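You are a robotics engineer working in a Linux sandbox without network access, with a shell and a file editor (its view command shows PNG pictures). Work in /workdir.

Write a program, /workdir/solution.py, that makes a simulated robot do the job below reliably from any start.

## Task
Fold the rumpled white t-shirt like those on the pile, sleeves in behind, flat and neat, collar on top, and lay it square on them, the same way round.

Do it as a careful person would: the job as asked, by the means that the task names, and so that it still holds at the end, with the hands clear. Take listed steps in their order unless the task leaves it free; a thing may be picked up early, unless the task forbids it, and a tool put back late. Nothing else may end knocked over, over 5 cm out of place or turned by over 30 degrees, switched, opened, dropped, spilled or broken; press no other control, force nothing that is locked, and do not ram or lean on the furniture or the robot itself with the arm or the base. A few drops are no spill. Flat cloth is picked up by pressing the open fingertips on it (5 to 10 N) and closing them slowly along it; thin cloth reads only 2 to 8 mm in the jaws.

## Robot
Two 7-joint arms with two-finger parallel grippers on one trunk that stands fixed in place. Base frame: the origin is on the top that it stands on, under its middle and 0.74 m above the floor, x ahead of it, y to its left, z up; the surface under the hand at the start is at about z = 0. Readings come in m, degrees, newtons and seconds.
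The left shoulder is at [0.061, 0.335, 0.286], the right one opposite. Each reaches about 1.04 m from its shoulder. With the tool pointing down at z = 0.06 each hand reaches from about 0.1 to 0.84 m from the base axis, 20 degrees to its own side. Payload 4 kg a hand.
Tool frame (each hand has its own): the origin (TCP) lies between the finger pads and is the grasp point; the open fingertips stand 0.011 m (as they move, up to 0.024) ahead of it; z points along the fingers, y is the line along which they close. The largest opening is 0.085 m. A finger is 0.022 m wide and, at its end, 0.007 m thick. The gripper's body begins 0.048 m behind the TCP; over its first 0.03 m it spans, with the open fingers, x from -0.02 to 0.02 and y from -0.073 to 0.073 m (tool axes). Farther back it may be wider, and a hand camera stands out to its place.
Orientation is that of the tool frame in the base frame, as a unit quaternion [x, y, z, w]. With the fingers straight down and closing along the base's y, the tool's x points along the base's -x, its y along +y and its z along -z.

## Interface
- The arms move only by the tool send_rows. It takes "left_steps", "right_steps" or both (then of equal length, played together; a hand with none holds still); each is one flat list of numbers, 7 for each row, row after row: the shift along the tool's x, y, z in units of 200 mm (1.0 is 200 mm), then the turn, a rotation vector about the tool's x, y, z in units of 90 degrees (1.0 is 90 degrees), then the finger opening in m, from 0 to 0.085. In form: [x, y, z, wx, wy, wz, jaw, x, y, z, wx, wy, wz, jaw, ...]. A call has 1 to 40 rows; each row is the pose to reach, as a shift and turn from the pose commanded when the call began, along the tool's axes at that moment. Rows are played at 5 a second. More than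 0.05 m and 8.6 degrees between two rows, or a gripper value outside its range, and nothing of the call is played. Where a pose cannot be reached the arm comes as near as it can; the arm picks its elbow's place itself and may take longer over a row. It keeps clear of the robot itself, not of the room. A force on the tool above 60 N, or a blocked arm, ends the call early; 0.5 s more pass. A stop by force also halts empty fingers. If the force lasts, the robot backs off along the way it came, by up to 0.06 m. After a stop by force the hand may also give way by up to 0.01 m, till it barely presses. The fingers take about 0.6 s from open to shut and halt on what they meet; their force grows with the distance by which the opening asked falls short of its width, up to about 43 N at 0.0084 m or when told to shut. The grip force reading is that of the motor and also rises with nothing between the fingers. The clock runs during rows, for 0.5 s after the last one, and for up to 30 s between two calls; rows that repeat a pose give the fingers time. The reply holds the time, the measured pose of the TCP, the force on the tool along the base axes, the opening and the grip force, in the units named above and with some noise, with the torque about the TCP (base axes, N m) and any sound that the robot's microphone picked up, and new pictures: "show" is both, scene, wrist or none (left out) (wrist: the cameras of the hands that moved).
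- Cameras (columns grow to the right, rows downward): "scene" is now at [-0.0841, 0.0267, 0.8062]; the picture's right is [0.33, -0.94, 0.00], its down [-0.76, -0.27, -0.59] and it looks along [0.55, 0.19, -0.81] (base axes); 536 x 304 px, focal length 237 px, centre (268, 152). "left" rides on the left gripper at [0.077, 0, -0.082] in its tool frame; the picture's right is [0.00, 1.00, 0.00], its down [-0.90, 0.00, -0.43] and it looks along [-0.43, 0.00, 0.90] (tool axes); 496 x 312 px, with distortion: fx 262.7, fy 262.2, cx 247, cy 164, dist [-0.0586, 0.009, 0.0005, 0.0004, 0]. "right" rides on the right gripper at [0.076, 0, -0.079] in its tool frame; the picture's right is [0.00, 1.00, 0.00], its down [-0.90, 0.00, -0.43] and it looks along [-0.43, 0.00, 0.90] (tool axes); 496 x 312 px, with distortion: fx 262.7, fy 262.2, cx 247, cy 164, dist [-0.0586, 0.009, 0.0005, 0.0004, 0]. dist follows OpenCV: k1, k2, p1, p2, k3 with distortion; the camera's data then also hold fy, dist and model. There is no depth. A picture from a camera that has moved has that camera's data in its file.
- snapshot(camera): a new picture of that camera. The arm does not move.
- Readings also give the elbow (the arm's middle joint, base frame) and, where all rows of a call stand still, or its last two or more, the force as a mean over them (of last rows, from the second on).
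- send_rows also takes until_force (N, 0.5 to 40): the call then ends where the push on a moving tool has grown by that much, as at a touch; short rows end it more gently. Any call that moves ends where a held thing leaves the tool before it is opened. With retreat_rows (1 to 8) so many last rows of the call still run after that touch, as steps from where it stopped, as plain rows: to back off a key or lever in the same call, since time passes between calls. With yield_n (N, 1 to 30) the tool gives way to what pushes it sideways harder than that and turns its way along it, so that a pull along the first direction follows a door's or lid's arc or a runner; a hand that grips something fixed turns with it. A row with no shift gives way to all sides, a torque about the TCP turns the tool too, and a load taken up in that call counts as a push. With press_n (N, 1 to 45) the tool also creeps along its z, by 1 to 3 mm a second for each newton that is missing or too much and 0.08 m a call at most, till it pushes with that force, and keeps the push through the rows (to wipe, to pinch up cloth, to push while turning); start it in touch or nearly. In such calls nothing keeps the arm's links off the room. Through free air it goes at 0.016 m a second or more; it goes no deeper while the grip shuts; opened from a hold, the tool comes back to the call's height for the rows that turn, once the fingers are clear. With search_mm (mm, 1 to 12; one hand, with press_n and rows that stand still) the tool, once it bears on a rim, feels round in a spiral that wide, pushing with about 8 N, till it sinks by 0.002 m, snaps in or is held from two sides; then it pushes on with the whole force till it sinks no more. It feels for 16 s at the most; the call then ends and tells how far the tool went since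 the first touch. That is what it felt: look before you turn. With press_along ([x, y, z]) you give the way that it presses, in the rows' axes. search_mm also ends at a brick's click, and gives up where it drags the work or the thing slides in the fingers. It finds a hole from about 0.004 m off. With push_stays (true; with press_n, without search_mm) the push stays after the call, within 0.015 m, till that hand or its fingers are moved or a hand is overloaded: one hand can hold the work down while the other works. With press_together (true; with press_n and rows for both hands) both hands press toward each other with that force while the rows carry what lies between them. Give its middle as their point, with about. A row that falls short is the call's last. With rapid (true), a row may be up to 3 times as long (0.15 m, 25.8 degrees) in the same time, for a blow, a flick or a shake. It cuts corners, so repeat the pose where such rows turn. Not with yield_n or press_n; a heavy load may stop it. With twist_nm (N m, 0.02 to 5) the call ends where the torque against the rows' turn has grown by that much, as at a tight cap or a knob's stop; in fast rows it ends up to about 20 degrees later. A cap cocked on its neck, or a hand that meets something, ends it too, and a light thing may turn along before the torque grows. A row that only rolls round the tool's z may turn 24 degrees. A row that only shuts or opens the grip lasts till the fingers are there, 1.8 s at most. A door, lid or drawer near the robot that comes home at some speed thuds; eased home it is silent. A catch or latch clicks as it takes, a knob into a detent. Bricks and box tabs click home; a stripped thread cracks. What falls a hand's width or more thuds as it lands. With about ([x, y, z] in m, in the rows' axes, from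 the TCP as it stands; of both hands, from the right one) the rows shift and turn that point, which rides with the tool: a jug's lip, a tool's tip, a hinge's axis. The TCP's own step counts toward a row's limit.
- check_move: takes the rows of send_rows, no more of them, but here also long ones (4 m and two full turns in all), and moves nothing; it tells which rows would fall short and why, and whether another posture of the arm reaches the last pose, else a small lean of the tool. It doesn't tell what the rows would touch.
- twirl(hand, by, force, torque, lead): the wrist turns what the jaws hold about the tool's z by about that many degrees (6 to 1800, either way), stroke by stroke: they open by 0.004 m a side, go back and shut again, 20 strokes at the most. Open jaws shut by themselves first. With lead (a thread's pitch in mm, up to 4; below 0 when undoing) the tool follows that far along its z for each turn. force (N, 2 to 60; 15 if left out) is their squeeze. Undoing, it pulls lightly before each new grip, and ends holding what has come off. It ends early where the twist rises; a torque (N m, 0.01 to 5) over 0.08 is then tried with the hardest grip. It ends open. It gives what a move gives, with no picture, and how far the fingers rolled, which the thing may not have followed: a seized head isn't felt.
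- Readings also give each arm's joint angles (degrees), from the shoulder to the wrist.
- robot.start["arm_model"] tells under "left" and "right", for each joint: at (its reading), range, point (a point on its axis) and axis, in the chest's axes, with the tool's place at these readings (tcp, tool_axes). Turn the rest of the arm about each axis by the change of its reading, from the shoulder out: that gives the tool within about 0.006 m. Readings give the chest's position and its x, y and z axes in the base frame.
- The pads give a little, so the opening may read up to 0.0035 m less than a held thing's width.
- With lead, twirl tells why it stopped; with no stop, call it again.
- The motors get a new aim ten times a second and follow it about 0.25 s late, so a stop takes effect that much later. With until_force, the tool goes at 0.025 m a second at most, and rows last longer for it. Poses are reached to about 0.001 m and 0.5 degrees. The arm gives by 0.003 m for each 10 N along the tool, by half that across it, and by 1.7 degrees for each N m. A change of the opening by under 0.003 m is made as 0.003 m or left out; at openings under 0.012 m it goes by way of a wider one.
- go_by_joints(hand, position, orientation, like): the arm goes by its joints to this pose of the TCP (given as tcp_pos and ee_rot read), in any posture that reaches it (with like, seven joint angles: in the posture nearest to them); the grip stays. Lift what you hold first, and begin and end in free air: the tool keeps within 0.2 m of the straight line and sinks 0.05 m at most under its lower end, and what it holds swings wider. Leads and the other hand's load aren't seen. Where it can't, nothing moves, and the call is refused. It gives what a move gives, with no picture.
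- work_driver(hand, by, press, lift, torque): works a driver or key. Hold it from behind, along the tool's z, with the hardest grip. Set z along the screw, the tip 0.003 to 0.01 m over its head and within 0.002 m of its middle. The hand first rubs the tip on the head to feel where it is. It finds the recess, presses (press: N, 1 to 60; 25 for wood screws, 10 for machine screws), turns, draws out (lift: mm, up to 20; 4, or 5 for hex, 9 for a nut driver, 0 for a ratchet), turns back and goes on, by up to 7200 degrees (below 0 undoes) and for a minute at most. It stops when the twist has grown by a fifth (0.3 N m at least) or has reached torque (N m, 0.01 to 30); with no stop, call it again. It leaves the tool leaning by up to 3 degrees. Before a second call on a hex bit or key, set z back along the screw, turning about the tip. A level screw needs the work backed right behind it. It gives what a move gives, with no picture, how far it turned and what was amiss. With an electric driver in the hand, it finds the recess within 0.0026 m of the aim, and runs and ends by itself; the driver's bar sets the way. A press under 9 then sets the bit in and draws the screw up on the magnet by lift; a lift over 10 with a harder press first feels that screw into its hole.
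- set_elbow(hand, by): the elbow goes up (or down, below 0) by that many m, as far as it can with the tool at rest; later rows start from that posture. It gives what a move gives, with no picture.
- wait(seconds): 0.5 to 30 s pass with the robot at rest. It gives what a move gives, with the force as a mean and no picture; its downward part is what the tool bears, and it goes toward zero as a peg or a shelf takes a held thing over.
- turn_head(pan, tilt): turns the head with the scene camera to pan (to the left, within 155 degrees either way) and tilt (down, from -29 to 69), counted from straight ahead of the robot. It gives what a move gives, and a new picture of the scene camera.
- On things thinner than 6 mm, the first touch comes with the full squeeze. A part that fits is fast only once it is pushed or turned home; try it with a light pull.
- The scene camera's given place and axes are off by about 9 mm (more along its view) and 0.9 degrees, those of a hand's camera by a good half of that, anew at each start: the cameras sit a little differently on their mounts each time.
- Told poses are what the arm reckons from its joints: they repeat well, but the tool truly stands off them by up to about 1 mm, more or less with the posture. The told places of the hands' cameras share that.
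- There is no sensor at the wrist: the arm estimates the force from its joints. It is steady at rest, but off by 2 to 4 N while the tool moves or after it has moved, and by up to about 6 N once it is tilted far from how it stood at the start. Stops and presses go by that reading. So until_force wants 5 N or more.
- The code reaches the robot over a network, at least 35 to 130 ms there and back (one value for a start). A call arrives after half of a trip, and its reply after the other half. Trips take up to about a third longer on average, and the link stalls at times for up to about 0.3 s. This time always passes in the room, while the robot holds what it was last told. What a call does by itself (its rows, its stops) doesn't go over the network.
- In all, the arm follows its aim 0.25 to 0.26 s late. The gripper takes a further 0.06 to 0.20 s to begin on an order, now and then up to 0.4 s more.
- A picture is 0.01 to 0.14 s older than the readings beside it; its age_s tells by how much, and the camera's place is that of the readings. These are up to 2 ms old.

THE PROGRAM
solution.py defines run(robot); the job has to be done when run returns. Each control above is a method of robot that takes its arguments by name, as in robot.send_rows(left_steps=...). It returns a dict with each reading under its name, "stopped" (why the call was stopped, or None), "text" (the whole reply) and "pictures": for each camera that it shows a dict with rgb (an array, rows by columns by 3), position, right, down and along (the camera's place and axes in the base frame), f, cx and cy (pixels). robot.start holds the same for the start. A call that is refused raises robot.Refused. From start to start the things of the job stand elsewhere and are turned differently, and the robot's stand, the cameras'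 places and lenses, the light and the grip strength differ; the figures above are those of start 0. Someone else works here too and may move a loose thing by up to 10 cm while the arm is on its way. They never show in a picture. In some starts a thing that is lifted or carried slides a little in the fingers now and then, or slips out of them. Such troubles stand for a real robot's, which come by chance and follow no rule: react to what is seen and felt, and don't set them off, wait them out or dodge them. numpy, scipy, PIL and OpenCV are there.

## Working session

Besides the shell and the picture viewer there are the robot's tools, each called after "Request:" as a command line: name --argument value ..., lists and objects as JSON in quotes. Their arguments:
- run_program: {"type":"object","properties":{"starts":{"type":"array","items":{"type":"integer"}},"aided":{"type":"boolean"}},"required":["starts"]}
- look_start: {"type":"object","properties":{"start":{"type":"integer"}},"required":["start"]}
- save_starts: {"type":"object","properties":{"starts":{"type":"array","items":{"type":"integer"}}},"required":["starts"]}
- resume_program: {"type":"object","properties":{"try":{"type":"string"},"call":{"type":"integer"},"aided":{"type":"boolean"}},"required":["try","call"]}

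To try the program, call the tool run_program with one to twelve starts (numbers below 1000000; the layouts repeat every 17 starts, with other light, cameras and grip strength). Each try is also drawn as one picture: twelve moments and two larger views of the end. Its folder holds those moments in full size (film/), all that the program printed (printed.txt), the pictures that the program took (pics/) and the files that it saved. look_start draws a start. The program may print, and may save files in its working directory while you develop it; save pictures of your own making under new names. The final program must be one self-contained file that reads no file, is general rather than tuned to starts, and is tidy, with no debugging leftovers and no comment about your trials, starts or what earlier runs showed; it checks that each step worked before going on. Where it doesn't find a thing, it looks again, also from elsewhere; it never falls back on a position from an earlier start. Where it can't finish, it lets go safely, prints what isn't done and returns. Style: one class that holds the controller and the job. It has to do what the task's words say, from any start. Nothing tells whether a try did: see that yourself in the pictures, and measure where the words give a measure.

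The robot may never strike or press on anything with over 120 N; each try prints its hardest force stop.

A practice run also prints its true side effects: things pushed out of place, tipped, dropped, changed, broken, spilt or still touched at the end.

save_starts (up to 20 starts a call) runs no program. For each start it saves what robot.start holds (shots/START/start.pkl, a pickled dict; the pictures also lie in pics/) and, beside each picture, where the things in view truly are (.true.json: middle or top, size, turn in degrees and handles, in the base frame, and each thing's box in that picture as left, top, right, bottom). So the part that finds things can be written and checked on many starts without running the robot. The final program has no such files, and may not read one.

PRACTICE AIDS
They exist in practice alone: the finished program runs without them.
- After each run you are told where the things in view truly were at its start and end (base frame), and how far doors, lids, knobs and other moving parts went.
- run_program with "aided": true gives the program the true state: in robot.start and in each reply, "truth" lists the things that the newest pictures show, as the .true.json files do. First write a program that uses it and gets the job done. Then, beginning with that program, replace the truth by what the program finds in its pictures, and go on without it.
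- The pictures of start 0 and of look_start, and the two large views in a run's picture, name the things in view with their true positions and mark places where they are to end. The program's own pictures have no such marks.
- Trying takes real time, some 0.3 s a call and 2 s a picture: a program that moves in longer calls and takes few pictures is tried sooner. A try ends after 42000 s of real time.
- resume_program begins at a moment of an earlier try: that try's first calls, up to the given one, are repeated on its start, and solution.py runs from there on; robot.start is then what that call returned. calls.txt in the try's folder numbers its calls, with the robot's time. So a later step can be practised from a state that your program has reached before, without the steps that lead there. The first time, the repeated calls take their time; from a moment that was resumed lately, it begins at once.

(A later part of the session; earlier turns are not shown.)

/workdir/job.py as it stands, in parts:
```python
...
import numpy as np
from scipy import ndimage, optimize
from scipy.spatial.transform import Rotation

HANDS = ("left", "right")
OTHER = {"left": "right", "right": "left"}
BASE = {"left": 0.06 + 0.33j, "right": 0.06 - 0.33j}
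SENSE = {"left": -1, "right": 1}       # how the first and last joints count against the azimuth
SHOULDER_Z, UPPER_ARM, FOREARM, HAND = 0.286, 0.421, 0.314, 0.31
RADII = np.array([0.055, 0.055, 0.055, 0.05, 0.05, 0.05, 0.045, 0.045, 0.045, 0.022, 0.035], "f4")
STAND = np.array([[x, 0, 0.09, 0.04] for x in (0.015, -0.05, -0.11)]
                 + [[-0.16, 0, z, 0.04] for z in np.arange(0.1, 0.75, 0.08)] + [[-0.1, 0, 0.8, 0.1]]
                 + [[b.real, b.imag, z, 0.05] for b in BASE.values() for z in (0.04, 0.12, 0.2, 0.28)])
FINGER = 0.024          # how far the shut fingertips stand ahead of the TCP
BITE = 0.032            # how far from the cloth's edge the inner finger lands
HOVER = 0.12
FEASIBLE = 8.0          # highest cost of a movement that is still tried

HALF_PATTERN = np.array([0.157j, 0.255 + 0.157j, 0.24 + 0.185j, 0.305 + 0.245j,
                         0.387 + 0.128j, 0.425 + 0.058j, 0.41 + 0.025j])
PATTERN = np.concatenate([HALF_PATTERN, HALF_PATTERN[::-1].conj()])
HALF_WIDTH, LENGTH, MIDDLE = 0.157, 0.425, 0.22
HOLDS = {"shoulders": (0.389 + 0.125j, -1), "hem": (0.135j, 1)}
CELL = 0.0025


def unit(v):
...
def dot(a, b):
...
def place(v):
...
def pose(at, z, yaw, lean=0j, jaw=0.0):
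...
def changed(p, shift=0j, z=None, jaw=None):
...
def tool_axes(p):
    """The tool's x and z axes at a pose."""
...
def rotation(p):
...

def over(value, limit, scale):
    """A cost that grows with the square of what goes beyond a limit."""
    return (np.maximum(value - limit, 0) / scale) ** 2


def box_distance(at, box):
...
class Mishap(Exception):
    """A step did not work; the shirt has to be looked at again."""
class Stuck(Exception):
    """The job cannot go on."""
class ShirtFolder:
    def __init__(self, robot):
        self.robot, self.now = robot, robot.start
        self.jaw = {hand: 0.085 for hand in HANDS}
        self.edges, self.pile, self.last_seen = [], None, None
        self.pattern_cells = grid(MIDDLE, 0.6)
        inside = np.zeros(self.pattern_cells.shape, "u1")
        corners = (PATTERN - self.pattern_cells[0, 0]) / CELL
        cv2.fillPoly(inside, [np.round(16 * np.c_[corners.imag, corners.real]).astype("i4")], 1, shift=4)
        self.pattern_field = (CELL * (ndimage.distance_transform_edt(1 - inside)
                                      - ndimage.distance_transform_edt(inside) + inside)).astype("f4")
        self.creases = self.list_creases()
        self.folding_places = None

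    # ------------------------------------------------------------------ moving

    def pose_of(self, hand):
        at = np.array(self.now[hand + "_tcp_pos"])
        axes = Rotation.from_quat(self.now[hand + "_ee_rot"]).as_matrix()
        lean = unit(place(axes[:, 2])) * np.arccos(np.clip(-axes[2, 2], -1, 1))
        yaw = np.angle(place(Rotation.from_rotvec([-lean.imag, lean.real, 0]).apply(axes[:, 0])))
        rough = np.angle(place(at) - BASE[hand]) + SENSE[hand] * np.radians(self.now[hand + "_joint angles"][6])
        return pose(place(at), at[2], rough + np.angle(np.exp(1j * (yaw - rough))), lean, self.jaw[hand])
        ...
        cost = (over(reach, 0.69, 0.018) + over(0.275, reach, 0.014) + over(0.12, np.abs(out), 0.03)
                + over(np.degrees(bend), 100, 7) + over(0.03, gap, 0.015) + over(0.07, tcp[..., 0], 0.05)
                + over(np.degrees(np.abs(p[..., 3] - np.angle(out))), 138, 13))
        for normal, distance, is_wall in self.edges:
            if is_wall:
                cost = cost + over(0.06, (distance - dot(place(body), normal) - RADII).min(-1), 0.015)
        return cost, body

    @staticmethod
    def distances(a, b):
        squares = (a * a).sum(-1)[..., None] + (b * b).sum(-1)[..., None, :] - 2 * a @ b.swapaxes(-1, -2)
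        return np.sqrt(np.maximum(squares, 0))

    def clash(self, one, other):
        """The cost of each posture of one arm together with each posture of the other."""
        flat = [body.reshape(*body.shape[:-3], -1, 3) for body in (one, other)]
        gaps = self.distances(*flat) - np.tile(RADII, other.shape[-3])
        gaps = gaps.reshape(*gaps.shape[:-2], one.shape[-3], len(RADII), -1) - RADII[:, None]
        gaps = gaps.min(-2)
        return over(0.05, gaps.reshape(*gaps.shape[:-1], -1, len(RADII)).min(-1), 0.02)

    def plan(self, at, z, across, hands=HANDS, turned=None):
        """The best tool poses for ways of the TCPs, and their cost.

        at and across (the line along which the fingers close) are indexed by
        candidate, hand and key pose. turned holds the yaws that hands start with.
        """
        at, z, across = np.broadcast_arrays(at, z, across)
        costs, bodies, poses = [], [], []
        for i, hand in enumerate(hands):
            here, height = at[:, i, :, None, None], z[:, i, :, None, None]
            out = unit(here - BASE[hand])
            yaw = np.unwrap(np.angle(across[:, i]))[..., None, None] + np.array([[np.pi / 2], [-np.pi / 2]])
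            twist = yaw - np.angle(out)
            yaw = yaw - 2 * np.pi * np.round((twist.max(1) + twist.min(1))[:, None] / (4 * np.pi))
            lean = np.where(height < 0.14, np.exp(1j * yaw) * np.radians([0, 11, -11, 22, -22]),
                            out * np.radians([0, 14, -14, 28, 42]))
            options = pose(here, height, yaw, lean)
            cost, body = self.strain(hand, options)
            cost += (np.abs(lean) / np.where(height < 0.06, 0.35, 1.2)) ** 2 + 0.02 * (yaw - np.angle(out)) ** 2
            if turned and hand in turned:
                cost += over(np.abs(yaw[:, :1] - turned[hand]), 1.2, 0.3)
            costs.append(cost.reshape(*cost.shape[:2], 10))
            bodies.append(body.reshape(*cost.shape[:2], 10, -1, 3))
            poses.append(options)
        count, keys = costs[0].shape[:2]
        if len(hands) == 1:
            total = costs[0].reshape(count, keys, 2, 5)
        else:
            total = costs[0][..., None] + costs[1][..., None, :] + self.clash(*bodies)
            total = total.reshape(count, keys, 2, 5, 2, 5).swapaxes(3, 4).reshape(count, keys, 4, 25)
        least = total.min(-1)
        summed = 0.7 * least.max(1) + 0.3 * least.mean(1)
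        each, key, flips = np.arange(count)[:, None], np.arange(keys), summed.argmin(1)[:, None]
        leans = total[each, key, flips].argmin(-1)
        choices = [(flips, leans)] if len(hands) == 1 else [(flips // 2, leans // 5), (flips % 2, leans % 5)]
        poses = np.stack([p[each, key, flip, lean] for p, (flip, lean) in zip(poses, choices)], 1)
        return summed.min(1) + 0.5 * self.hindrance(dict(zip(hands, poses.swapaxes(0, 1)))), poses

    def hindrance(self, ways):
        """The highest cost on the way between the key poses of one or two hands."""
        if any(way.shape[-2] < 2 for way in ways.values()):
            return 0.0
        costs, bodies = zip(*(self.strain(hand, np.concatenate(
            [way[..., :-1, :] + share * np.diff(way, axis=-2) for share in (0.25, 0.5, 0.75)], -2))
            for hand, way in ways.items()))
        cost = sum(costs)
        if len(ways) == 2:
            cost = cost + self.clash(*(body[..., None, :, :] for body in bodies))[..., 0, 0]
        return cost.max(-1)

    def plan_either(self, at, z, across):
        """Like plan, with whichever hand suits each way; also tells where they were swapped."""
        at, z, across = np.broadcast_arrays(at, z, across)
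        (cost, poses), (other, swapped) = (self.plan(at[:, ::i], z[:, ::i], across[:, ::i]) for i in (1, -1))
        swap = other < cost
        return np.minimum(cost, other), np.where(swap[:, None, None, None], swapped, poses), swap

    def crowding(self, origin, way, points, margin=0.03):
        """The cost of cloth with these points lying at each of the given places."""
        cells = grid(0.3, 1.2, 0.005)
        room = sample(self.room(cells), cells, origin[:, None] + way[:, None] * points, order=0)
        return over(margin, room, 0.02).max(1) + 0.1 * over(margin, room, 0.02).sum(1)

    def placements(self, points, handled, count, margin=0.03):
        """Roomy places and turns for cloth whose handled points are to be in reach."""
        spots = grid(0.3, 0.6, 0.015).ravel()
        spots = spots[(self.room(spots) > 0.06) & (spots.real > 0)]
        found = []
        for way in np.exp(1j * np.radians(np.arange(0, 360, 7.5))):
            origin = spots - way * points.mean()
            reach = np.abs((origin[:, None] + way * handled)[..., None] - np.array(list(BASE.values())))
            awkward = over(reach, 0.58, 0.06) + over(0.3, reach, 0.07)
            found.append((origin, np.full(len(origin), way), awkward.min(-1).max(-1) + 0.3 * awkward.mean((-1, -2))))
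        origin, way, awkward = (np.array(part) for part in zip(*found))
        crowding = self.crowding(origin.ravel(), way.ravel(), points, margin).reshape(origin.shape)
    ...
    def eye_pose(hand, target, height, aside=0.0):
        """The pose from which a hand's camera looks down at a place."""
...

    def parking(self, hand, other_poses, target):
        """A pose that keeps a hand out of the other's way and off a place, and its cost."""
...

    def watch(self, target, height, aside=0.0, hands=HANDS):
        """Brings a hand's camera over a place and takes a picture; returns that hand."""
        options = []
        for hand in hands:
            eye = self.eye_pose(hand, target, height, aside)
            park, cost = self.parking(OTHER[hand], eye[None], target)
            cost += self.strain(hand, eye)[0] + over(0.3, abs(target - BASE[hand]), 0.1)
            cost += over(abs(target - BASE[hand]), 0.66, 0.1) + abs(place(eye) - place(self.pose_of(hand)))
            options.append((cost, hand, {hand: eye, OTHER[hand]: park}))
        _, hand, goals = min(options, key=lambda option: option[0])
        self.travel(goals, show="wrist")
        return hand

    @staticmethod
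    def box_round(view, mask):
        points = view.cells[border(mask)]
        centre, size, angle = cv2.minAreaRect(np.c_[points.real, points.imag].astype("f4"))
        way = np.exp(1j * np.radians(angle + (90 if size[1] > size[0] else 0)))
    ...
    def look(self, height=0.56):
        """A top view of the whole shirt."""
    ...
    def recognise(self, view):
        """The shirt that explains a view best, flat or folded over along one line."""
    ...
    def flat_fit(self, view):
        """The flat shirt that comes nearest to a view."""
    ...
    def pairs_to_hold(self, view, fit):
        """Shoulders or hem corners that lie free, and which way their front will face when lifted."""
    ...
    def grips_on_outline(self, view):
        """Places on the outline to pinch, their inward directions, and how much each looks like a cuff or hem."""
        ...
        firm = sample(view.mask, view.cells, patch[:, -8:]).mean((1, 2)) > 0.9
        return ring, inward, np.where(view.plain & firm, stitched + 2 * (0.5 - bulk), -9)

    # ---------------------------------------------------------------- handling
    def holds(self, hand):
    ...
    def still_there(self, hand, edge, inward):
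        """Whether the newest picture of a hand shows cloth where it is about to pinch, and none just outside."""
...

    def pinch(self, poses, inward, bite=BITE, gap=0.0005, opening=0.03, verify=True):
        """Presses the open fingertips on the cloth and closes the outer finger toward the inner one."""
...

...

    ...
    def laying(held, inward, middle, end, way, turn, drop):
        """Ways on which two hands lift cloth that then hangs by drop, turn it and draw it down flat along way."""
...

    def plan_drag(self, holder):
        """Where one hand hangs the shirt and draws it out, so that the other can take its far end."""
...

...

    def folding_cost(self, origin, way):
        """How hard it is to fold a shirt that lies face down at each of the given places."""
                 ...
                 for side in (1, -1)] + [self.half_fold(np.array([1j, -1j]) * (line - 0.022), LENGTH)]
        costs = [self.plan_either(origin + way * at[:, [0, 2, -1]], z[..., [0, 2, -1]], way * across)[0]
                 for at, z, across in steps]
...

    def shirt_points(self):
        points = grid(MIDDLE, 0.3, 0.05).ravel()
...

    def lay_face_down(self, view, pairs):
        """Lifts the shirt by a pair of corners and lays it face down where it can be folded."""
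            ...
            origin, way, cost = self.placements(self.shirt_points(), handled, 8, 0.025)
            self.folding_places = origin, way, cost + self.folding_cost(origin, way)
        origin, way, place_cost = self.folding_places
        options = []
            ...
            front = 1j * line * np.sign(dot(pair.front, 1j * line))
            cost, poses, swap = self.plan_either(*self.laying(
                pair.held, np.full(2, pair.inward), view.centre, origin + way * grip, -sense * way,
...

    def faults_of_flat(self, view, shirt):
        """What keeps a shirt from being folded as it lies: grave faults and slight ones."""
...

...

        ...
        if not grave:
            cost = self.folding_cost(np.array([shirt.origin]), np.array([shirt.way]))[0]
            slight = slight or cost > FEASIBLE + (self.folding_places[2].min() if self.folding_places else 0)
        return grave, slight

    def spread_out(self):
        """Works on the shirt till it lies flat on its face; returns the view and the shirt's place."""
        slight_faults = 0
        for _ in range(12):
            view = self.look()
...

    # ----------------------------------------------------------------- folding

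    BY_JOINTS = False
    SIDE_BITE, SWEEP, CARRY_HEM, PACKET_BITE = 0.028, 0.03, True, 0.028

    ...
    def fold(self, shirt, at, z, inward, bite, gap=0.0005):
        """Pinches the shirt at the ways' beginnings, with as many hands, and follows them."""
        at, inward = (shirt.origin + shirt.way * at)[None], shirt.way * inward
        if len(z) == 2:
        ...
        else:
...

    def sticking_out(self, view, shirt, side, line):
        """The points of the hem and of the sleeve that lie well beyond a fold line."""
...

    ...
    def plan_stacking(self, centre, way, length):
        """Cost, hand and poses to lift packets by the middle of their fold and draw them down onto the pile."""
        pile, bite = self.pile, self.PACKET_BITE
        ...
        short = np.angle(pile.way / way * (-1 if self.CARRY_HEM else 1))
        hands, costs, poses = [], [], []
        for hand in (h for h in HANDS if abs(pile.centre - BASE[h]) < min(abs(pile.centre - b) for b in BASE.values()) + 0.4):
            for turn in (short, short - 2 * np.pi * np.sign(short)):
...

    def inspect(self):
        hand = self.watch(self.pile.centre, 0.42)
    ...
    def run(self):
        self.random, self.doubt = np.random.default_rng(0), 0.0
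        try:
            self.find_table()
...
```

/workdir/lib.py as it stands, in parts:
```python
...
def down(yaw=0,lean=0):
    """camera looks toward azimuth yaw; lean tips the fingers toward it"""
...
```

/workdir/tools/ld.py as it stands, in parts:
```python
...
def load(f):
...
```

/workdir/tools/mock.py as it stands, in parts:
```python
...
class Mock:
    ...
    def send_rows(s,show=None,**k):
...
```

```bash
cd /workdir && cp job.py old_job1.py && python - <<'E'
s=open('job.py').read()
def between(a,b,new,incl=False):
    global s
    i=s.index(a); j=s.index(b,i); s=s[:i]+new+s[j:]
def rep(a,b,n=1):
    global s
    assert s.count(a)>=1,a
    s=s.replace(a,b)
rep("from scipy import ndimage, optimize\n","from scipy import ndimage, optimize\nfrom scipy.sparse.csgraph import dijkstra\n")
between('SENSE = {"left"','HALF_PATTERN =','''SHOULDER_Z, UPPER_ARM, FOREARM, HAND = 0.286, 0.421, 0.314, 0.31
# Balls that stand for an arm: place between shoulder (0), elbow, wrist and TCP (3), shift along the tool's x, radius.
BALLS = np.array([[0.25, 0, 0.06], [0.5, 0, 0.052], [0.75, 0, 0.05], [1, 0, 0.06], [1.25, 0, 0.055], [1.5, 0, 0.048],
                  [1.75, 0, 0.045], [2, 0, 0.055], [2.25, 0, 0.045], [2.47, 0.02, 0.052], [2.68, 0.075, 0.033],
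                  [2.8, 0, 0.048], [3, 0, 0.022]], "f4")
RADII = BALLS[:, 2]
STAND = np.array([[0.015, 0, 0.09, 0.045], [-0.05, 0, 0.14, 0.07], [-0.12, 0, 0.14, 0.06], [-0.1, 0, 0.8, 0.1]]
                 + [[-0.15, 0, z, 0.05] for z in np.arange(0.24, 0.75, 0.08)]
                 + [[b.real, b.imag, z, r] for b in BASE.values()
                    for z, r in ((0.04, 0.05), (0.12, 0.05), (0.2, 0.055), (0.286, 0.075))], "f4")
EASY_RANGE = np.radians([[-150, -15, -130, 38, -150, -103, -150], [150, 100, 130, 133, 150, 103, 150]])
RANGE_SCALE = np.radians([8, 12, 12, 4.5, 8, 4.5, 8])
FINGER = 0.024          # how far the shut fingertips stand ahead of the TCP
BITE = 0.032            # how far from the cloth's edge the inner finger lands
HOVER = 0.135
FEASIBLE = 12.0         # highest cost of a movement that is still tried

''')
rep('''def over(value''','''def between(keys, parts):
    """Cuts each stretch between key poses into equal parts."""
    steps = keys[..., :-1, None, :] + np.arange(parts)[:, None] / parts * np.diff(keys, axis=-2)[..., None, :]
    return np.concatenate([steps.reshape(*keys.shape[:-2], -1, keys.shape[-1]), keys[..., -1:, :]], -2)


def over(value''')
between("        self.jaw = {hand: 0.085","        self.pattern_cells =",'''        self.jaw, self.trail = {hand: 0.085 for hand in HANDS}, {}
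        self.edges, self.pile, self.last_seen = [], None, None
        self.random, self.doubt = np.random.default_rng(0), 0.0
        self.senses = {hand: np.sign(self.chain(hand, np.zeros(7))[1].sum(-1)) for hand in HANDS}
''')
between("    # ------------------------------------------------------------------ moving","    def crowding(",'''    # ---------------------------------------------------------------- the arms

    def joints(self, hand):
        return np.radians(self.now[hand + "_joint angles"])

    def pose_of(self, hand, yaw_near=0.0):
        at = np.array(self.now[hand + "_tcp_pos"])
        axes = Rotation.from_quat(self.now[hand + "_ee_rot"]).as_matrix()
        lean = unit(place(axes[:, 2])) * np.arccos(np.clip(-axes[2, 2], -1, 1))
        flat = place(Rotation.from_rotvec([-lean.imag, lean.real, 0]).apply(axes[:, 0]))
        return pose(place(at), at[2], yaw_near + np.angle(flat * np.exp(-1j * yaw_near)), lean, self.jaw[hand])

    def chain(self, hand, q):
        """Points of the joints and the TCP, axes of the joints and the tool's axes at joint angles q."""
        model = self.robot.start["arm_model"][hand]
        known = np.array(model["point"] + [model["tcp"]]) + self.robot.start["chest position"]
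        turn, points, axes = np.eye(3), [np.broadcast_to(known[0], (*q.shape[:-1], 3))], []
        for axis, link, angle in zip(np.array(model["axis"]), np.diff(known, axis=0),
                                     np.moveaxis(q - np.radians(model["at"]), -1, 0)[..., None, None]):
            cross = np.cross(np.eye(3), axis)
            turn = turn @ (np.eye(3) + np.sin(angle) * cross + (1 - np.cos(angle)) * (cross @ cross))
            axes.append(turn @ axis)
            points.append(points[-1] + turn @ link)
        return np.stack(points, -2), np.stack(axes, -2), turn @ np.transpose(model["tool_axes"])

    def posture(self, hand, p):
        """The joint angles for poses, with the elbow straight up."""
        x, z = tool_axes(p)
        wrist = p[..., :3] - HAND * z
        out, height = place(wrist) - BASE[hand], wrist[..., 2] - SHOULDER_Z
        span = np.clip(np.hypot(np.abs(out), height), 0.12, UPPER_ARM + FOREARM - 1e-4)
        shoulder = np.arctan2(np.abs(out), height) - np.arccos(
            (UPPER_ARM ** 2 + span ** 2 - FOREARM ** 2) / (2 * UPPER_ARM * span))
        elbow = np.arccos((span ** 2 - UPPER_ARM ** 2 - FOREARM ** 2) / (2 * UPPER_ARM * FOREARM))

        def on_forearm(v):
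            level = place(v) / unit(out)
            upright = (v[..., 2] + 1j * level.real) * np.exp(-1j * (shoulder + elbow))
            return upright.imag + 1j * level.imag, upright.real

        (x_across, x_along), (z_across, z_along) = on_forearm(x), on_forearm(z)
        roll = np.angle(z_across ** 2) / 2
        bend = np.arctan2(dot(z_across, np.exp(1j * roll)), z_along)
        x_across, rough = x_across * np.exp(-1j * roll), np.angle(out) - p[..., 3]
        spin = x_along * np.sin(bend) - x_across.real * np.cos(bend) - 1j * x_across.imag
        spin = rough + np.angle(spin * np.exp(-1j * rough))
        return np.stack([np.angle(out), shoulder, 0 * roll, elbow, roll, bend, spin], -1) * self.senses[hand]

    def follow(self, hand, q, poses):
        """The joint angles that an arm goes through along poses: it moves its joints as little as it can."""
        x, z = tool_axes(poses)
        goals, passed = np.stack([x, np.cross(z, x), z], -1), []
        for i in range(poses.shape[-2]):
            points, axes, tool = self.chain(hand, q)
            effect = np.concatenate([np.cross(axes, points[..., 7:, :] - points[..., :7, :]), axes], -1)
            miss = np.concatenate([poses[..., i, :3] - points[..., 7, :],
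                                   np.cross(tool, goals[..., i, :, :], axis=-2).sum(-1) / 2], -1)
            step = effect @ np.linalg.solve(effect.swapaxes(-1, -2) @ effect + 1e-4 * np.eye(6), miss[..., None])
            q = q + np.clip(step[..., 0], -0.6, 0.6)
            passed.append(q)
        return np.stack(passed, -2)

    def strain(self, hand, q, p=None):
        """The cost of postures of one arm that are to reach poses p, and the balls that stand for the arm."""
        points, _, tool = self.chain(hand, q)
        shares = np.array([np.interp(BALLS[:, 0], range(4), one) for one in np.eye(4)]).T
        body = (shares @ points[..., 1::2, :] + BALLS[:, 1:2] * tool[..., None, :, 0]).astype("f4")
        gap = (self.distances(body[..., 5:, :], STAND[:, :3]) - RADII[5:, None] - STAND[:, 3]).min((-1, -2))
        cost = over(0.03, gap, 0.012) + over(0.05, points[..., 7, 0], 0.05) + over(q, EASY_RANGE[1], RANGE_SCALE).sum(-1)
        cost += over(EASY_RANGE[0], q, RANGE_SCALE * [1, 1, 1, 2.2, 1, 1, 1]).sum(-1)
        if p is not None:
            cost += over(np.linalg.norm(points[..., 7, :] - p[..., :3], axis=-1), 0.025, 0.005)
        for normal, distance, is_wall in self.edges:
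            if is_wall:
                away = distance - dot(place(body), normal)
                shelf = np.hypot(np.maximum(away - 0.2, 0), np.maximum(0.77 - body[..., 2], 0)) + 0.025
                cost += over(0.06, (np.minimum(away, shelf) - RADII).min(-1), 0.012)
        return cost, body

    @staticmethod
    def distances(a, b):
        squares = (a * a).sum(-1)[..., None] + (b * b).sum(-1)[..., None, :] - 2 * a @ b.swapaxes(-1, -2)
        return np.sqrt(np.maximum(squares, 0))

    def clash(self, one, other):
        """The cost of each posture of one arm together with each posture of the other."""
        flat = [body.reshape(*body.shape[:-3], -1, 3) for body in (one, other)]
        gaps = self.distances(*flat) - np.tile(RADII, other.shape[-3])
        gaps = gaps.reshape(*gaps.shape[:-2], one.shape[-3], len(RADII), -1) - RADII[:, None]
        gaps = gaps.min(-2)
        return over(0.04, gaps.reshape(*gaps.shape[:-1], -1, len(RADII)).min(-1), 0.013)

    # ------------------------------------------------------------------ moving

    def rows_through(self, ways, step=0.044, turn=7.5):
        """Cuts the ways through key poses into rows, as many for each hand."""
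        keys = np.array([[self.pose_of(hand, way[0][3]), *way] for hand, way in ways.items()])
        rows = []
        for a, b in zip(keys.swapaxes(0, 1)[:-1], keys.swapaxes(0, 1)[1:]):
            change = b - a
            angle = np.degrees(np.linalg.norm(change[:, 3:6], axis=1) + 0.3 * np.abs(change[:, 3]) * np.minimum(
                np.linalg.norm(change[:, 4:6], axis=1), 0.5))
            count = int(np.ceil(max(1, np.linalg.norm(change[:, :3], axis=1).max() / step, angle.max() / turn)))
            rows += [a + change * (i + 1) / count for i in range(count)]
        return dict(zip(ways, np.array(rows).swapaxes(0, 1)))

    def steps_for(self, rows):
        steps = {}
        for hand, poses in rows.items():
            start = self.pose_of(hand)
            back = rotation(start).inv()
            steps[hand + "_steps"] = np.c_[back.apply(poses[:, :3] - start[:3]) / 0.2,
                                           (back * rotation(poses)).as_rotvec() / (np.pi / 2),
                                           poses[:, 6]].round(5).ravel().tolist()
        return steps

    def move(self, ways, show=None):
        """Takes the hands through their key poses together."""
        rows = self.rows_through(ways)
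        while True:
            turned = np.max([(rotation(self.pose_of(hand)).inv() * rotation(poses)).magnitude()
                             for hand, poses in rows.items()], axis=0)
            count = min(40, int(np.argmax(np.append(turned, 9) > 2.9)))
            last = count == len(turned)
            part = {hand: poses[:count] for hand, poses in rows.items()}
            try:
                self.now = self.robot.send_rows(**self.steps_for(part), **({"show": show} if show and last else {}))
            except self.robot.Refused as refusal:
                raise Mishap(f"a move was refused: {refusal}")
            astray = max(np.linalg.norm(self.pose_of(hand)[:3] - poses[-1, :3]) for hand, poses in part.items())
            if self.now["stopped"] or astray > 0.012:
                for hand in part:
                    width = self.now[hand + "_grip_width"]
                    self.jaw[hand] = width if width > 0.02 else 0.0
                raise Mishap(f"a move ended early: {self.now['stopped'] or 'out of reach'}")
            self.jaw.update({hand: poses[-1, 6] for hand, poses in part.items()})
            if last:
                return
            rows = {hand: poses[count:] for hand, poses in rows.items()}

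    def rests(self, hand, step):
        """Postures with the hand up in the air, all round an arm's base."""
        out = np.exp(1j * np.radians(np.arange(-105, 106, step)))[:, None]
        return self.posture(hand, pose(BASE[hand] + out * np.array([0.31, 0.48]), 0.3, np.angle(out)).reshape(-1, 7))

    def route(self, goals):
        """The moves, of one arm at a time and straight in its joints, that lead clear to the goal postures."""
        stops, costs, bodies, share = {}, {}, {}, np.linspace(0, 1, 11)[:, None]
        for hand in HANDS:
            q = stops[hand] = np.array([self.joints(hand), goals.get(hand, self.joints(hand)), *self.rests(hand, 30)])
            change = q[None, :, None] - q[:, None, None]
            cost, bodies[hand] = self.strain(hand, q[:, None, None] + share * change)
            tcp = bodies[hand][..., -1, :]
            ends = tcp[:, :, [0, -1]]
            cost += over(np.linalg.norm(tcp - np.c_[1 - share, share] @ ends, axis=-1), 0.15, 0.02)
            cost += over(np.maximum(ends[..., 2].min(-1, keepdims=True) - 0.035, HOVER - 0.02), tcp[..., 2], 0.006)
            costs[hand] = cost + 0.2 + np.abs(change).max(-1) / 2
        n = len(q)
        graph, each = np.zeros((n, n, n, n)), np.arange(n)
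        for hand, edges in zip(HANDS, (graph, graph.transpose(1, 0, 3, 2))):
            clash = self.clash(bodies[hand], bodies[OTHER[hand]][each, each, 0])
            weights = (costs[hand][..., None] + clash).sum(2)
            weights[np.abs(stops[hand] - stops[hand][:, None]).max(-1) < 0.03] = 1e-3
            edges[:, each, :, each] = weights.transpose(2, 0, 1)
        after = dijkstra(graph.reshape(n * n, -1).T, indices=n + 1, return_predecessors=True)[1]
        node, moves = 0, []
        while node != n + 1:
            moves += [(hand, stops[hand][b]) for hand, a, b in zip(HANDS, divmod(node, n), divmod(after[node], n))
                      if np.abs(stops[hand][b] - stops[hand][a]).max() >= 0.03]
            node = after[node]
        return moves

    def travel(self, goals):
        """Takes empty hands through the air to postures."""
        low = {hand: [changed(self.pose_of(hand), z=HOVER)] for hand in HANDS if self.pose_of(hand)[2] < HOVER - 0.02}
        if low:
            self.move(low)
        for hand, q in self.route(goals):
            points, _, tool = self.chain(hand, q)
            try:
                self.now = self.robot.go_by_joints(hand=hand, position=points[7].tolist(), like=np.degrees(q).tolist(),
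                                                   orientation=Rotation.from_matrix(tool).as_quat().tolist())
            except self.robot.Refused as refusal:
                raise Mishap(f"the {hand} hand cannot get there: {refusal}")
            if self.now["stopped"]:
                raise Mishap(f"the {hand} hand was held up: {self.now['stopped']}")

    def parking(self, hand, other_postures, target):
        """A posture that keeps an arm out of the other's way and off a place, and its cost."""
        q = np.array([self.joints(hand), *self.rests(hand, 10)])
        cost, body = self.strain(hand, q)
        cost += self.clash(body, self.strain(OTHER[hand], other_postures)[1] ).max(1) * 3
        cost += over(0.34, np.abs(place(body[:, 7:]) - target).min(1), 0.1) + over(0.2, body[:, -1, 2], 0.05)
        cost += np.abs(q - q[0])[:, :4].max(1) + over(0, body[:, -1, 0], 0.1)
        return q[cost.argmin()], cost.min()

    # ---------------------------------------------------------------- planning

    def room(self, at, with_pile=True):
        """How far a place on the table is from its edges and from what stands on it."""
        gaps = [distance - dot(at, normal) for normal, distance, _ in self.edges]
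        gaps += [np.abs(at - base) - 0.05 for base in BASE.values()]
        gaps += [np.abs(at) - 0.045, np.abs(at - np.clip(np.real(at), -0.16, 0)) - 0.03]
        if self.pile and with_pile:
            gaps.append(box_distance(at, self.pile))
        return np.min(gaps, axis=0)

    def easiest_poses(self, at, z, across, hands):
        """Which way round and how leaning the tools stand best at the key poses; also the cost of that."""
        costs, bodies, poses = [], [], []
        for i, hand in enumerate(hands):
            here, height = at[:, i, :, None, None], z[:, i, :, None, None]
            out = unit(here - BASE[hand])
            yaw = np.unwrap(np.angle(across[:, i]))[..., None, None] + np.array([[np.pi / 2], [-np.pi / 2]])
            twist = yaw - np.angle(out)
            yaw = yaw - 2 * np.pi * np.round((twist.max(1) + twist.min(1))[:, None] / (4 * np.pi))
            lean = np.where(height < 0.14, np.exp(1j * yaw) * np.radians([0, 11, -11, 22, -22]),
                            out * np.radians([0, 16, 36, -14, -28]))
            options = pose(here, height, yaw, lean).reshape(*at.shape[::2], 10, 7)
            cost, body = self.strain(hand, self.posture(hand, options), options)
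            costs.append(cost + self.awkwardness(options) + 0.02 * np.repeat(yaw - np.angle(out), 5, 2)[..., 0] ** 2)
            bodies.append(body)
            poses.append(options.reshape(*at.shape[::2], 2, 5, 7))
        count, keys = costs[0].shape[:2]
        if len(hands) == 1:
            total = costs[0].reshape(count, keys, 2, 5)
        else:
            total = costs[0][..., None] + costs[1][..., None, :] + self.clash(*bodies)
            total = total.reshape(count, keys, 2, 5, 2, 5).swapaxes(3, 4).reshape(count, keys, 4, 25)
        least = total.min(-1)
        summed = 0.7 * least.max(1) + 0.3 * least.mean(1)
        each, key, flips = np.arange(count)[:, None], np.arange(keys), summed.argmin(1)[:, None]
        leans = total[each, key, flips].argmin(-1)
        choices = [(flips, leans)] if len(hands) == 1 else [(flips // 2, leans // 5), (flips % 2, leans % 5)]
        return summed.min(1), np.stack([p[each, key, flip, lean] for p, (flip, lean) in zip(poses, choices)], 1)

    @staticmethod
    def awkwardness(p):
        """The cost of a lean, which matters most close to the table."""
        return (np.abs(place(p[..., 4:])) / np.where(p[..., 2] < 0.06, 0.35, 1.2)) ** 2

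    def rehearse(self, poses, hands):
        """The cost of going through key poses from the best of three elbow places, and the postures to start from."""
        costs, bodies, starts = [], [], []
        for hand, keys in zip(hands, poses.swapaxes(0, 1)):
            way = np.concatenate([keys[:, [0, 0]], between(keys, 6)], 1)[:, None]
            swivels = np.array([[0], [0.6], [-0.6]]) * [-0.6, 0, 1, 0, -0.3, 0, 0] * self.senses[hand]
            q = self.follow(hand, self.posture(hand, keys[:, :1]) + swivels, way)[:, :, 2:]
            cost, body = self.strain(hand, q, way[:, :, 2:])
            costs.append((cost + self.awkwardness(keys).max(1)[:, None, None] + [[0], [0.2], [0.2]]).swapaxes(1, 2))
            bodies.append(body.swapaxes(1, 2))
            starts.append(q[:, :, 0])
        total = costs[0]
        if len(hands) == 2:
            total = (costs[0][..., None] + costs[1][..., None, :] + self.clash(*bodies)).reshape(*total.shape[:2], 9)
        summed = 0.7 * total.max(1) + 0.3 * total.mean(1)
        choices = np.unravel_index(summed.argmin(1), (3,) * len(hands))
        return summed.min(1), np.stack([q[np.arange(len(q)), i] for q, i in zip(starts, choices)], 1)

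    def plan(self, at, z, across):
        """Cost, hands, tool poses and first postures for ways of one or two pinches.

        at, z and across (the line along which the fingers close) are indexed by candidate, pinch and key pose.
        """
        at, z, across = np.broadcast_arrays(at, z, across)
        count, pinches = at.shape[:2]
        plan = SimpleNamespace(cost=np.full(count, 1e3), hands=np.zeros((count, pinches), "U5"), inward=across[..., 0],
                               poses=np.zeros((*at.shape, 7)), postures=np.zeros((count, pinches, 7)))
        for hands in (HANDS[:pinches], HANDS[::-1][:pinches]):
            reach = np.abs(at - np.array([[BASE[hand]] for hand in hands])).max((1, 2))
            some = np.flatnonzero(reach < 0.95)
            if len(some):
                cost, poses = self.easiest_poses(at[some], z[some], across[some], hands)
                hopeful = cost < np.minimum(plan.cost[some], 3 * FEASIBLE)
                some, poses = some[hopeful], poses[hopeful]
            if len(some):
                cost, postures = self.rehearse(poses, hands)
                better = cost < plan.cost[some]
                for name, found in (("cost", cost), ("poses", poses), ("postures", postures)):
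                    vars(plan)[name][some[better]] = found[better]
                plan.hands[some[better]] = hands
        return plan

    def choose(self, plan, extra=0.0):
        """The best of a plan's candidates; after mishaps the choice varies."""
        total = plan.cost + extra + self.random.normal(0, self.doubt, len(plan.cost))
        best = np.argmin(total + 1e3 * (plan.cost > FEASIBLE))
        return SimpleNamespace(index=best, total=total[best], **{name: part[best] for name, part in vars(plan).items()})

''')
rep("self.strain(OTHER[hand], other_postures)[1] ).max(1) * 3","self.strain(OTHER[hand], other_postures)[1]).max(1) * 3")
between("    def parking(self, hand, other_poses","    @staticmethod\n    def box_round",'''    def watch(self, target, height, aside=0.0, hands=HANDS):
        """Brings a hand's camera over a place and takes a picture; returns that hand."""
        options = []
        for hand in hands:
            for farther in (0, 0.06, 0.12):
                eye = self.eye_pose(hand, target, height, aside + farther)
                q = self.follow(hand, self.posture(hand, eye), np.array([eye, eye]))[-1]
                park, cost = self.parking(OTHER[hand], q[None], target)
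                cost += self.strain(hand, q, eye)[0] + 8 * farther + abs(place(eye) - place(self.pose_of(hand)))
                cost += over(0.3, abs(target - BASE[hand]), 0.1) + over(abs(target - BASE[hand]), 0.66, 0.1)
                options.append((cost, hand, eye, {hand: q, OTHER[hand]: park}))
        _, hand, eye, goals = min(options, key=lambda option: option[0])
        self.travel(goals)
        self.move({hand: [changed(self.pose_of(hand), jaw=0.085)]}, "wrist")
        return hand

''')
between("    def pinch(self","    @staticmethod\n    def laying",'''    @staticmethod
    def pinching(p, inward, width, gap):
        """The pose at which the fingertips, that far apart, stand gap over the table with the inner one at p."""
        lean = abs(place(p[4:]))
        ahead = np.interp(width, [0, 0.03, 0.05], [FINGER, 0.0232, 0.0205])
        return changed(p, -inward * width / 2, ahead * np.cos(lean) + 0.009 * np.sin(lean) + gap, width)

    def approach(self, choice, bite, opening):
        """Brings the open fingers over their places, parks an idle arm and makes sure that the cloth is still there."""
        if choice.cost > FEASIBLE:
            raise Mishap("the arms cannot do that where the shirt lies")
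        goals, hovers = {}, {}
        for hand, poses, q, inward in zip(choice.hands, choice.poses, choice.postures, choice.inward):
            hovers[hand] = [self.pinching(poses[0], inward, opening, HOVER - FINGER)]
            goals[hand] = self.follow(hand, q, between(np.array([poses[0], *hovers[hand] * 2]), 3))[-1]
            if len(choice.hands) == 1:
                passed = np.array([goals[hand], *self.follow(hand, q, between(poses, 6))])
                goals[OTHER[hand]] = self.parking(OTHER[hand], passed, place(poses[0]))[0]
        self.travel(goals)
        self.move(hovers, "wrist")
        for hand, poses, inward in zip(choice.hands, choice.poses, choice.inward):
            if not self.still_there(hand, place(poses[0]) - bite * inward, inward):
                raise Mishap("the shirt has moved")

    def pinch(self, choice, gap, opening):
        """Presses the open fingertips on the cloth and closes the outer finger toward the inner one."""
        empty = {hand: (poses[0], inward) for hand, poses, inward in zip(choice.hands, choice.poses, choice.inward)}

        def go(hands, *stages):
            self.move({hand: [self.pinching(*empty[hand], share * opening, gap + above) for share, above in stages]
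                       for hand in hands})

        for _ in range(3):
            go(empty, (1, 0.02), (1, 0.005), (1, 0), (1, 0), (0.75, 0), (0.5, 0), (0.25, 0), (0, 0), (0, 0), (0, 0))
            weak = [hand for hand in empty if self.holds(hand) and self.now[hand + "_grip_force"] < 14]
            if weak:
                go(weak, *[(0, 0.002)] * 3)
            empty = {hand: (changed(p, 0.005 * inward), inward) for hand, (p, inward) in empty.items()
                     if not self.holds(hand)}
            if not empty:
                return
            go(empty, (0, 0.02), (1, 0.02))
            gap -= 0.001
        raise Mishap("the cloth was not caught")

    def handle(self, choice, bite=BITE, gap=0.0005, opening=0.03, sweep=0.0):
        """Pinches the cloth, takes it along the chosen ways and lets it go; sweep smooths the pinched edge down."""
        self.approach(choice, bite, opening)
        self.pinch(choice, gap, opening)
        self.trail, ways = dict(zip(choice.hands, choice.poses)), {}
        for hand, poses, inward in zip(choice.hands, choice.poses, choice.inward):
            end = poses[-1]
            shift = sweep * inward * np.exp(1j * (end[3] - poses[0, 3]))
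            ways[hand] = [*poses[1:], end, changed(end, jaw=0.03), changed(end, shift / 2, end[2] + 0.002, 0.03),
                          changed(end, shift, end[2] + 0.008, 0.03),
                          changed(end, shift, max(end[2] + 0.085, HOVER - 0.015), 0.03)]
        self.move(ways)
        self.trail = {}

    def let_go(self):
        """Takes held cloth back the way it came, opens the hands and raises them."""
        trail, self.trail = self.trail, {}
        self.doubt += 0.7
        try:
            if any(self.holds(hand) for hand in trail):
                fine = {hand: between(poses, 8) for hand, poses in trail.items()}
                reached = sum(np.linalg.norm(poses[:, :3] - self.pose_of(hand)[:3], axis=1)
                              for hand, poses in fine.items()).argmin()
                self.move({hand: [changed(p, z=max(p[2], 0.05)) for p in poses[[reached, *range(reached // 8 * 8, -1, -8)]]]
                           for hand, poses in fine.items()})
        except Mishap as mishap:
            print("letting go here:", mishap)
        for hand in HANDS:
            p = changed(self.pose_of(hand), jaw=max(self.jaw[hand], 0.05))
            try:
                self.move({hand: [p, changed(p, z=max(p[2], HOVER))]})
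            except Mishap as mishap:
                print(f"the {hand} hand stays low:", mishap)

''')
between("    def plan_drag(self","    def folding_cost",'''    def draw_out(self, view, grips):
        """Hangs the shirt up by one of the grips on its edge and draws it down in a line; returns that end's place."""
        edge, inward, merit = grips
        strip = (np.linspace(-0.05, 0.48, 12)[:, None] + 1j * np.array([-0.08, 0, 0.08])).ravel()
        tip, way, cost = self.placements(strip, np.array([0, 0.46]), 4)
        cost += self.plan(tip[:, None, None] + way[:, None, None] * np.array([[0.03], [0.44]]), FINGER,
                          way[:, None, None] * np.array([[1], [-1]])).cost
        lines = tip[:, None] + way[:, None] * np.array([-0.06, 0.2, 0.42, 0.46])
        heights = np.array([FINGER, 0.3, 0.56, 0.33, 0.08, FINGER + 0.008])
        dragging = self.plan(lines[:, None], heights[2:], way[:, None, None]).cost + np.abs(tip - view.centre)
        line, grip = (i.ravel() for i in np.meshgrid(np.argsort(cost + dragging)[:30], np.arange(len(edge))))
        held = edge[grip] + BITE * inward[grip]
        at = np.c_[held, (view.centre + 0.6 * held + 0.4 * lines[line, 0]) / 2, lines[line]]
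        across = inward[grip, None] * np.exp(1j * np.angle(-way[line] / inward[grip])[:, None] * [0, 0.25, 0.55, 0.85, 1, 1])
        choice = self.choose(self.plan(at[:, None], heights, across[:, None]),
                             cost[line] - 6 * merit[grip] + over(0.03, self.room(edge[grip]), 0.01))
        best = line[choice.index]
        self.handle(choice)
        self.last_seen = tip[best] + 0.23 * way[best]
        return lines[best, -1] + 0.04 * way[best]

    @staticmethod
    def far_ends(view, near):
        """The two ends of a drawn-out shirt, the one near a place first, and the ways into the cloth there."""
        far = view.ring[np.abs(view.ring - near).argmax()]
        tips = np.array([view.ring[np.argmax(np.abs(view.ring - far) - 0.3 * np.abs(view.ring - near))], far])
        inward = np.array([unit(view.cells[view.mask & (np.abs(view.cells - tip) < 0.05)].mean() - tip) for tip in tips])
        return tips + 0.004 * inward, inward

    def spreading_places(self):
        """Places where a shirt held by two far ends can be laid so that its other corners come within reach."""
        points = (np.linspace(-0.32, 0.02, 7)[:, None] + 1j * np.linspace(-0.2, 0.2, 9)).ravel()
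        origin, way, cost = self.placements(points, np.array([0.21j, -0.21j, -0.28 + 0.14j, -0.28 - 0.14j]), 3, 0.02)
        for pair, inward in (([-0.27 + 0.135j, -0.27 - 0.135j], 1), ([-0.11 + 0.17j, -0.26 - 0.03j], 0.8 - 0.6j),
                             ([-0.11 - 0.17j, -0.26 + 0.03j], 0.8 + 0.6j)):
            at = origin[:, None, None] + way[:, None, None] * np.array(pair)[:, None]
            cost = cost + 0.5 * np.minimum(self.plan(at, FINGER, inward * way[:, None, None]).cost, 3 * FEASIBLE)
        best = np.argsort(cost)[:70]
        return origin[best], way[best], cost[best]

    def open_up(self, view, ends, inward):
        """Lifts the shirt by its two far ends and lays it out between the hands."""
        origin, way, cost = self.spreading_places()
        held = ends + BITE * inward
        line = unit(held[0] - held[1])
        turn = 1j * way / line * np.sign(dot(1j * way, line) + 1e-6)
        choice = self.choose(self.plan(*self.laying(held, inward, held.mean(), origin, way, turn, 0.3)),
                             cost + np.abs(origin - 0.3 * way - held.mean()))
        self.handle(choice)
        self.last_seen = origin[choice.index] - 0.14 * way[choice.index]

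''')
between("        costs = [self.plan_either(origin","    def shirt_points",'''        costs = [self.plan(origin + way * at[:, [0, 2, -1]], z[..., [0, 2, -1]], way * across).cost for at, z, across in steps]
        sense = 1 if self.CARRY_HEM else -1
        stacking = self.plan_stacking((origin + way * (0.21 + 0.108 * sense)).ravel(), sense * way.ravel(), 0.22)
        return np.array(costs + [stacking.cost.reshape(2, -1).min(0)])

''')
rep("            self.folding_places = origin, way, cost + self.folding_cost(origin, way)\n",
'''            cost += self.folding_cost(origin, way).sum(0)
            best = np.argsort(cost)[:90]
            self.folding_places = origin[best], way[best], cost[best]
''')
between("            cost, poses, swap = self.plan_either(*self.laying(","    def faults_of_flat",'''            plan = self.plan(*self.laying(pair.held, np.full(2, pair.inward), view.centre, origin + way * grip, -sense * way,
                                          -sense * way / front, grip if sense < 0 else LENGTH - grip))
            options.append(self.choose(plan, place_cost + 2 * (pair.name == "hem") + np.abs(origin + MIDDLE * way - view.centre)))
        choice = min(options, key=lambda option: option.total)
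        self.handle(choice)
        self.last_seen = origin[choice.index] + MIDDLE * way[choice.index]

''')
between("            cost = self.folding_cost(np.array([shirt.origin])","        return grave, slight",'''            slight = slight or self.folding_cost(np.array([shirt.origin]), np.array([shirt.way])).max() > 0.8 * FEASIBLE
''')
between("        slight_faults = 0\n","    # ----------------------------------------------------------------- folding",'''        slight_faults, drawn_end, draws = 0, None, 0
        for _ in range(16):
            near, drawn_end = drawn_end, None
            try:
                view = self.look()
                if near is not None:
                    ends, inward = self.far_ends(view, near)
                    if abs(ends[0] - ends[1]) > 0.42 - 0.03 * draws:
                        self.open_up(view, ends, inward)
                    else:
                        drawn_end, draws = self.draw_out(view, (ends[1:], inward[1:], np.zeros(1))), draws + 1
                    continue
                shirt = self.flat_fit(view)
                grave, slight = self.faults_of_flat(view, shirt)
                slight_faults += slight and not grave
                if not grave and (not slight or slight_faults > 2):
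                    return view, shirt
                fit = self.recognise(view)
                pairs = self.pairs_to_hold(view, fit) if fit.match > 0.8 and view.mask.sum() * CELL ** 2 > 0.06 else []
                if pairs:
                    self.lay_face_down(view, pairs)
                else:
                    drawn_end, draws = self.draw_out(view, self.grips_on_outline(view)), 0
                    self.doubt += 0.3
            except Mishap as mishap:
                print("trying again:", mishap)
                self.let_go()
        raise Stuck("the shirt could not be spread out flat")

''')
rep("        return ring, inward, np.where(view.plain & firm, stitched + 2 * (0.5 - bulk), -9)\n",
'''        merit = np.where(view.plain & firm, stitched + 2 * (0.5 - bulk), -9)
        peaks = np.flatnonzero(merit == ndimage.maximum_filter1d(merit, 15, mode="wrap"))
        best = peaks[np.argsort(-merit[peaks])[:8]]
        return ring[best], inward[best], merit[best]
''')
rep("    BY_JOINTS = False\n","")
between("        at, inward = (shirt.origin + shirt.way * at)[None]","    def sticking_out",'''        choice = self.choose(self.plan((shirt.origin + shirt.way * at)[None], z, shirt.way * inward))
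        self.handle(choice, bite, gap, sweep=self.SWEEP)

''')
between("        hands, costs, poses = [], [], []\n        for hand in (h for h in HANDS if abs(pile","    def inspect(",'''        turn = np.concatenate([short, short - 2 * np.pi * np.sign(short)])
        across = np.tile(way, 2)[:, None] * np.exp(1j * turn[:, None] * np.array([0, 0.25, 0.62, 1, 1, 1]))
        plan = self.plan(np.tile(at, (2, 1))[:, None], z, across[:, None])
        plan.cost += 0.2 * np.abs(turn)
        return plan

    def stack(self, box):
        choice = self.choose(self.plan_stacking(np.array([box.centre]), np.array([box.way]), box.length))
        self.handle(choice, self.PACKET_BITE, 0.004, self.PACKET_BITE + 0.008)

''')
rep('''        """Cost, hand and poses to lift packets by the middle of their fold and draw them down onto the pile."""''','''        """Plans to lift packets by the middle of their fold, turn them either way and draw them down onto the pile."""''')
rep("        self.random, self.doubt = np.random.default_rng(0), 0.0\n        try:","        try:")
open('job.py','w').write(s)
E
python - <<'E'
import sys,pickle; sys.path.insert(0,'/workdir')
from job import *
import os; os.chdir('/workdir')
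j=ShirtFolder(SimpleNamespace(start=pickle.load(open('shots/10/start.pkl','rb')))); print(j.senses)
rng=np.random.default_rng(0)
for h in HANDS:
    a=rng.uniform(-1,1,2000); p=pose(BASE[h]+rng.uniform(0.25,0.6,2000)*np.exp(1j*a),rng.uniform(0.02,0.4,2000),a+rng.uniform(-2.9,2.9,2000),rng.uniform(0,0.4,2000)*np.exp(1j*rng.uniform(0,7,2000)))
    q=j.posture(h,p); P,A,R=j.chain(h,q); print(np.percentile(np.linalg.norm(P[:,7]-p[:,:3],axis=1),[50,99]),np.degrees(np.percentile((Rotation.from_matrix(R).inv()*rotation(p)).magnitude(),[50,99])),np.degrees([q.min(0),q.max(0)]).round())
E
```

```text
{'left': array([-1.,  1.,  1.,  1.,  1.,  1.,  1.]), 'right': array([ 1.,  1., -1.,  1., -1.,  1., -1.])}
[0.00135075 0.00154566] [0.0076116 0.014772 ] [[ -73.  -18.    0.    2.  -80.  -25. -209.]
 [  74.   71.    0.  157.   88.  136.  214.]]
[0.00152253 0.001717  ] [0.01176736 0.01300005] [[ -73.  -19.   -0.    2.  -87.  -24. -257.]
 [  78.   69.   -0.  159.   89.  136.  247.]]
```

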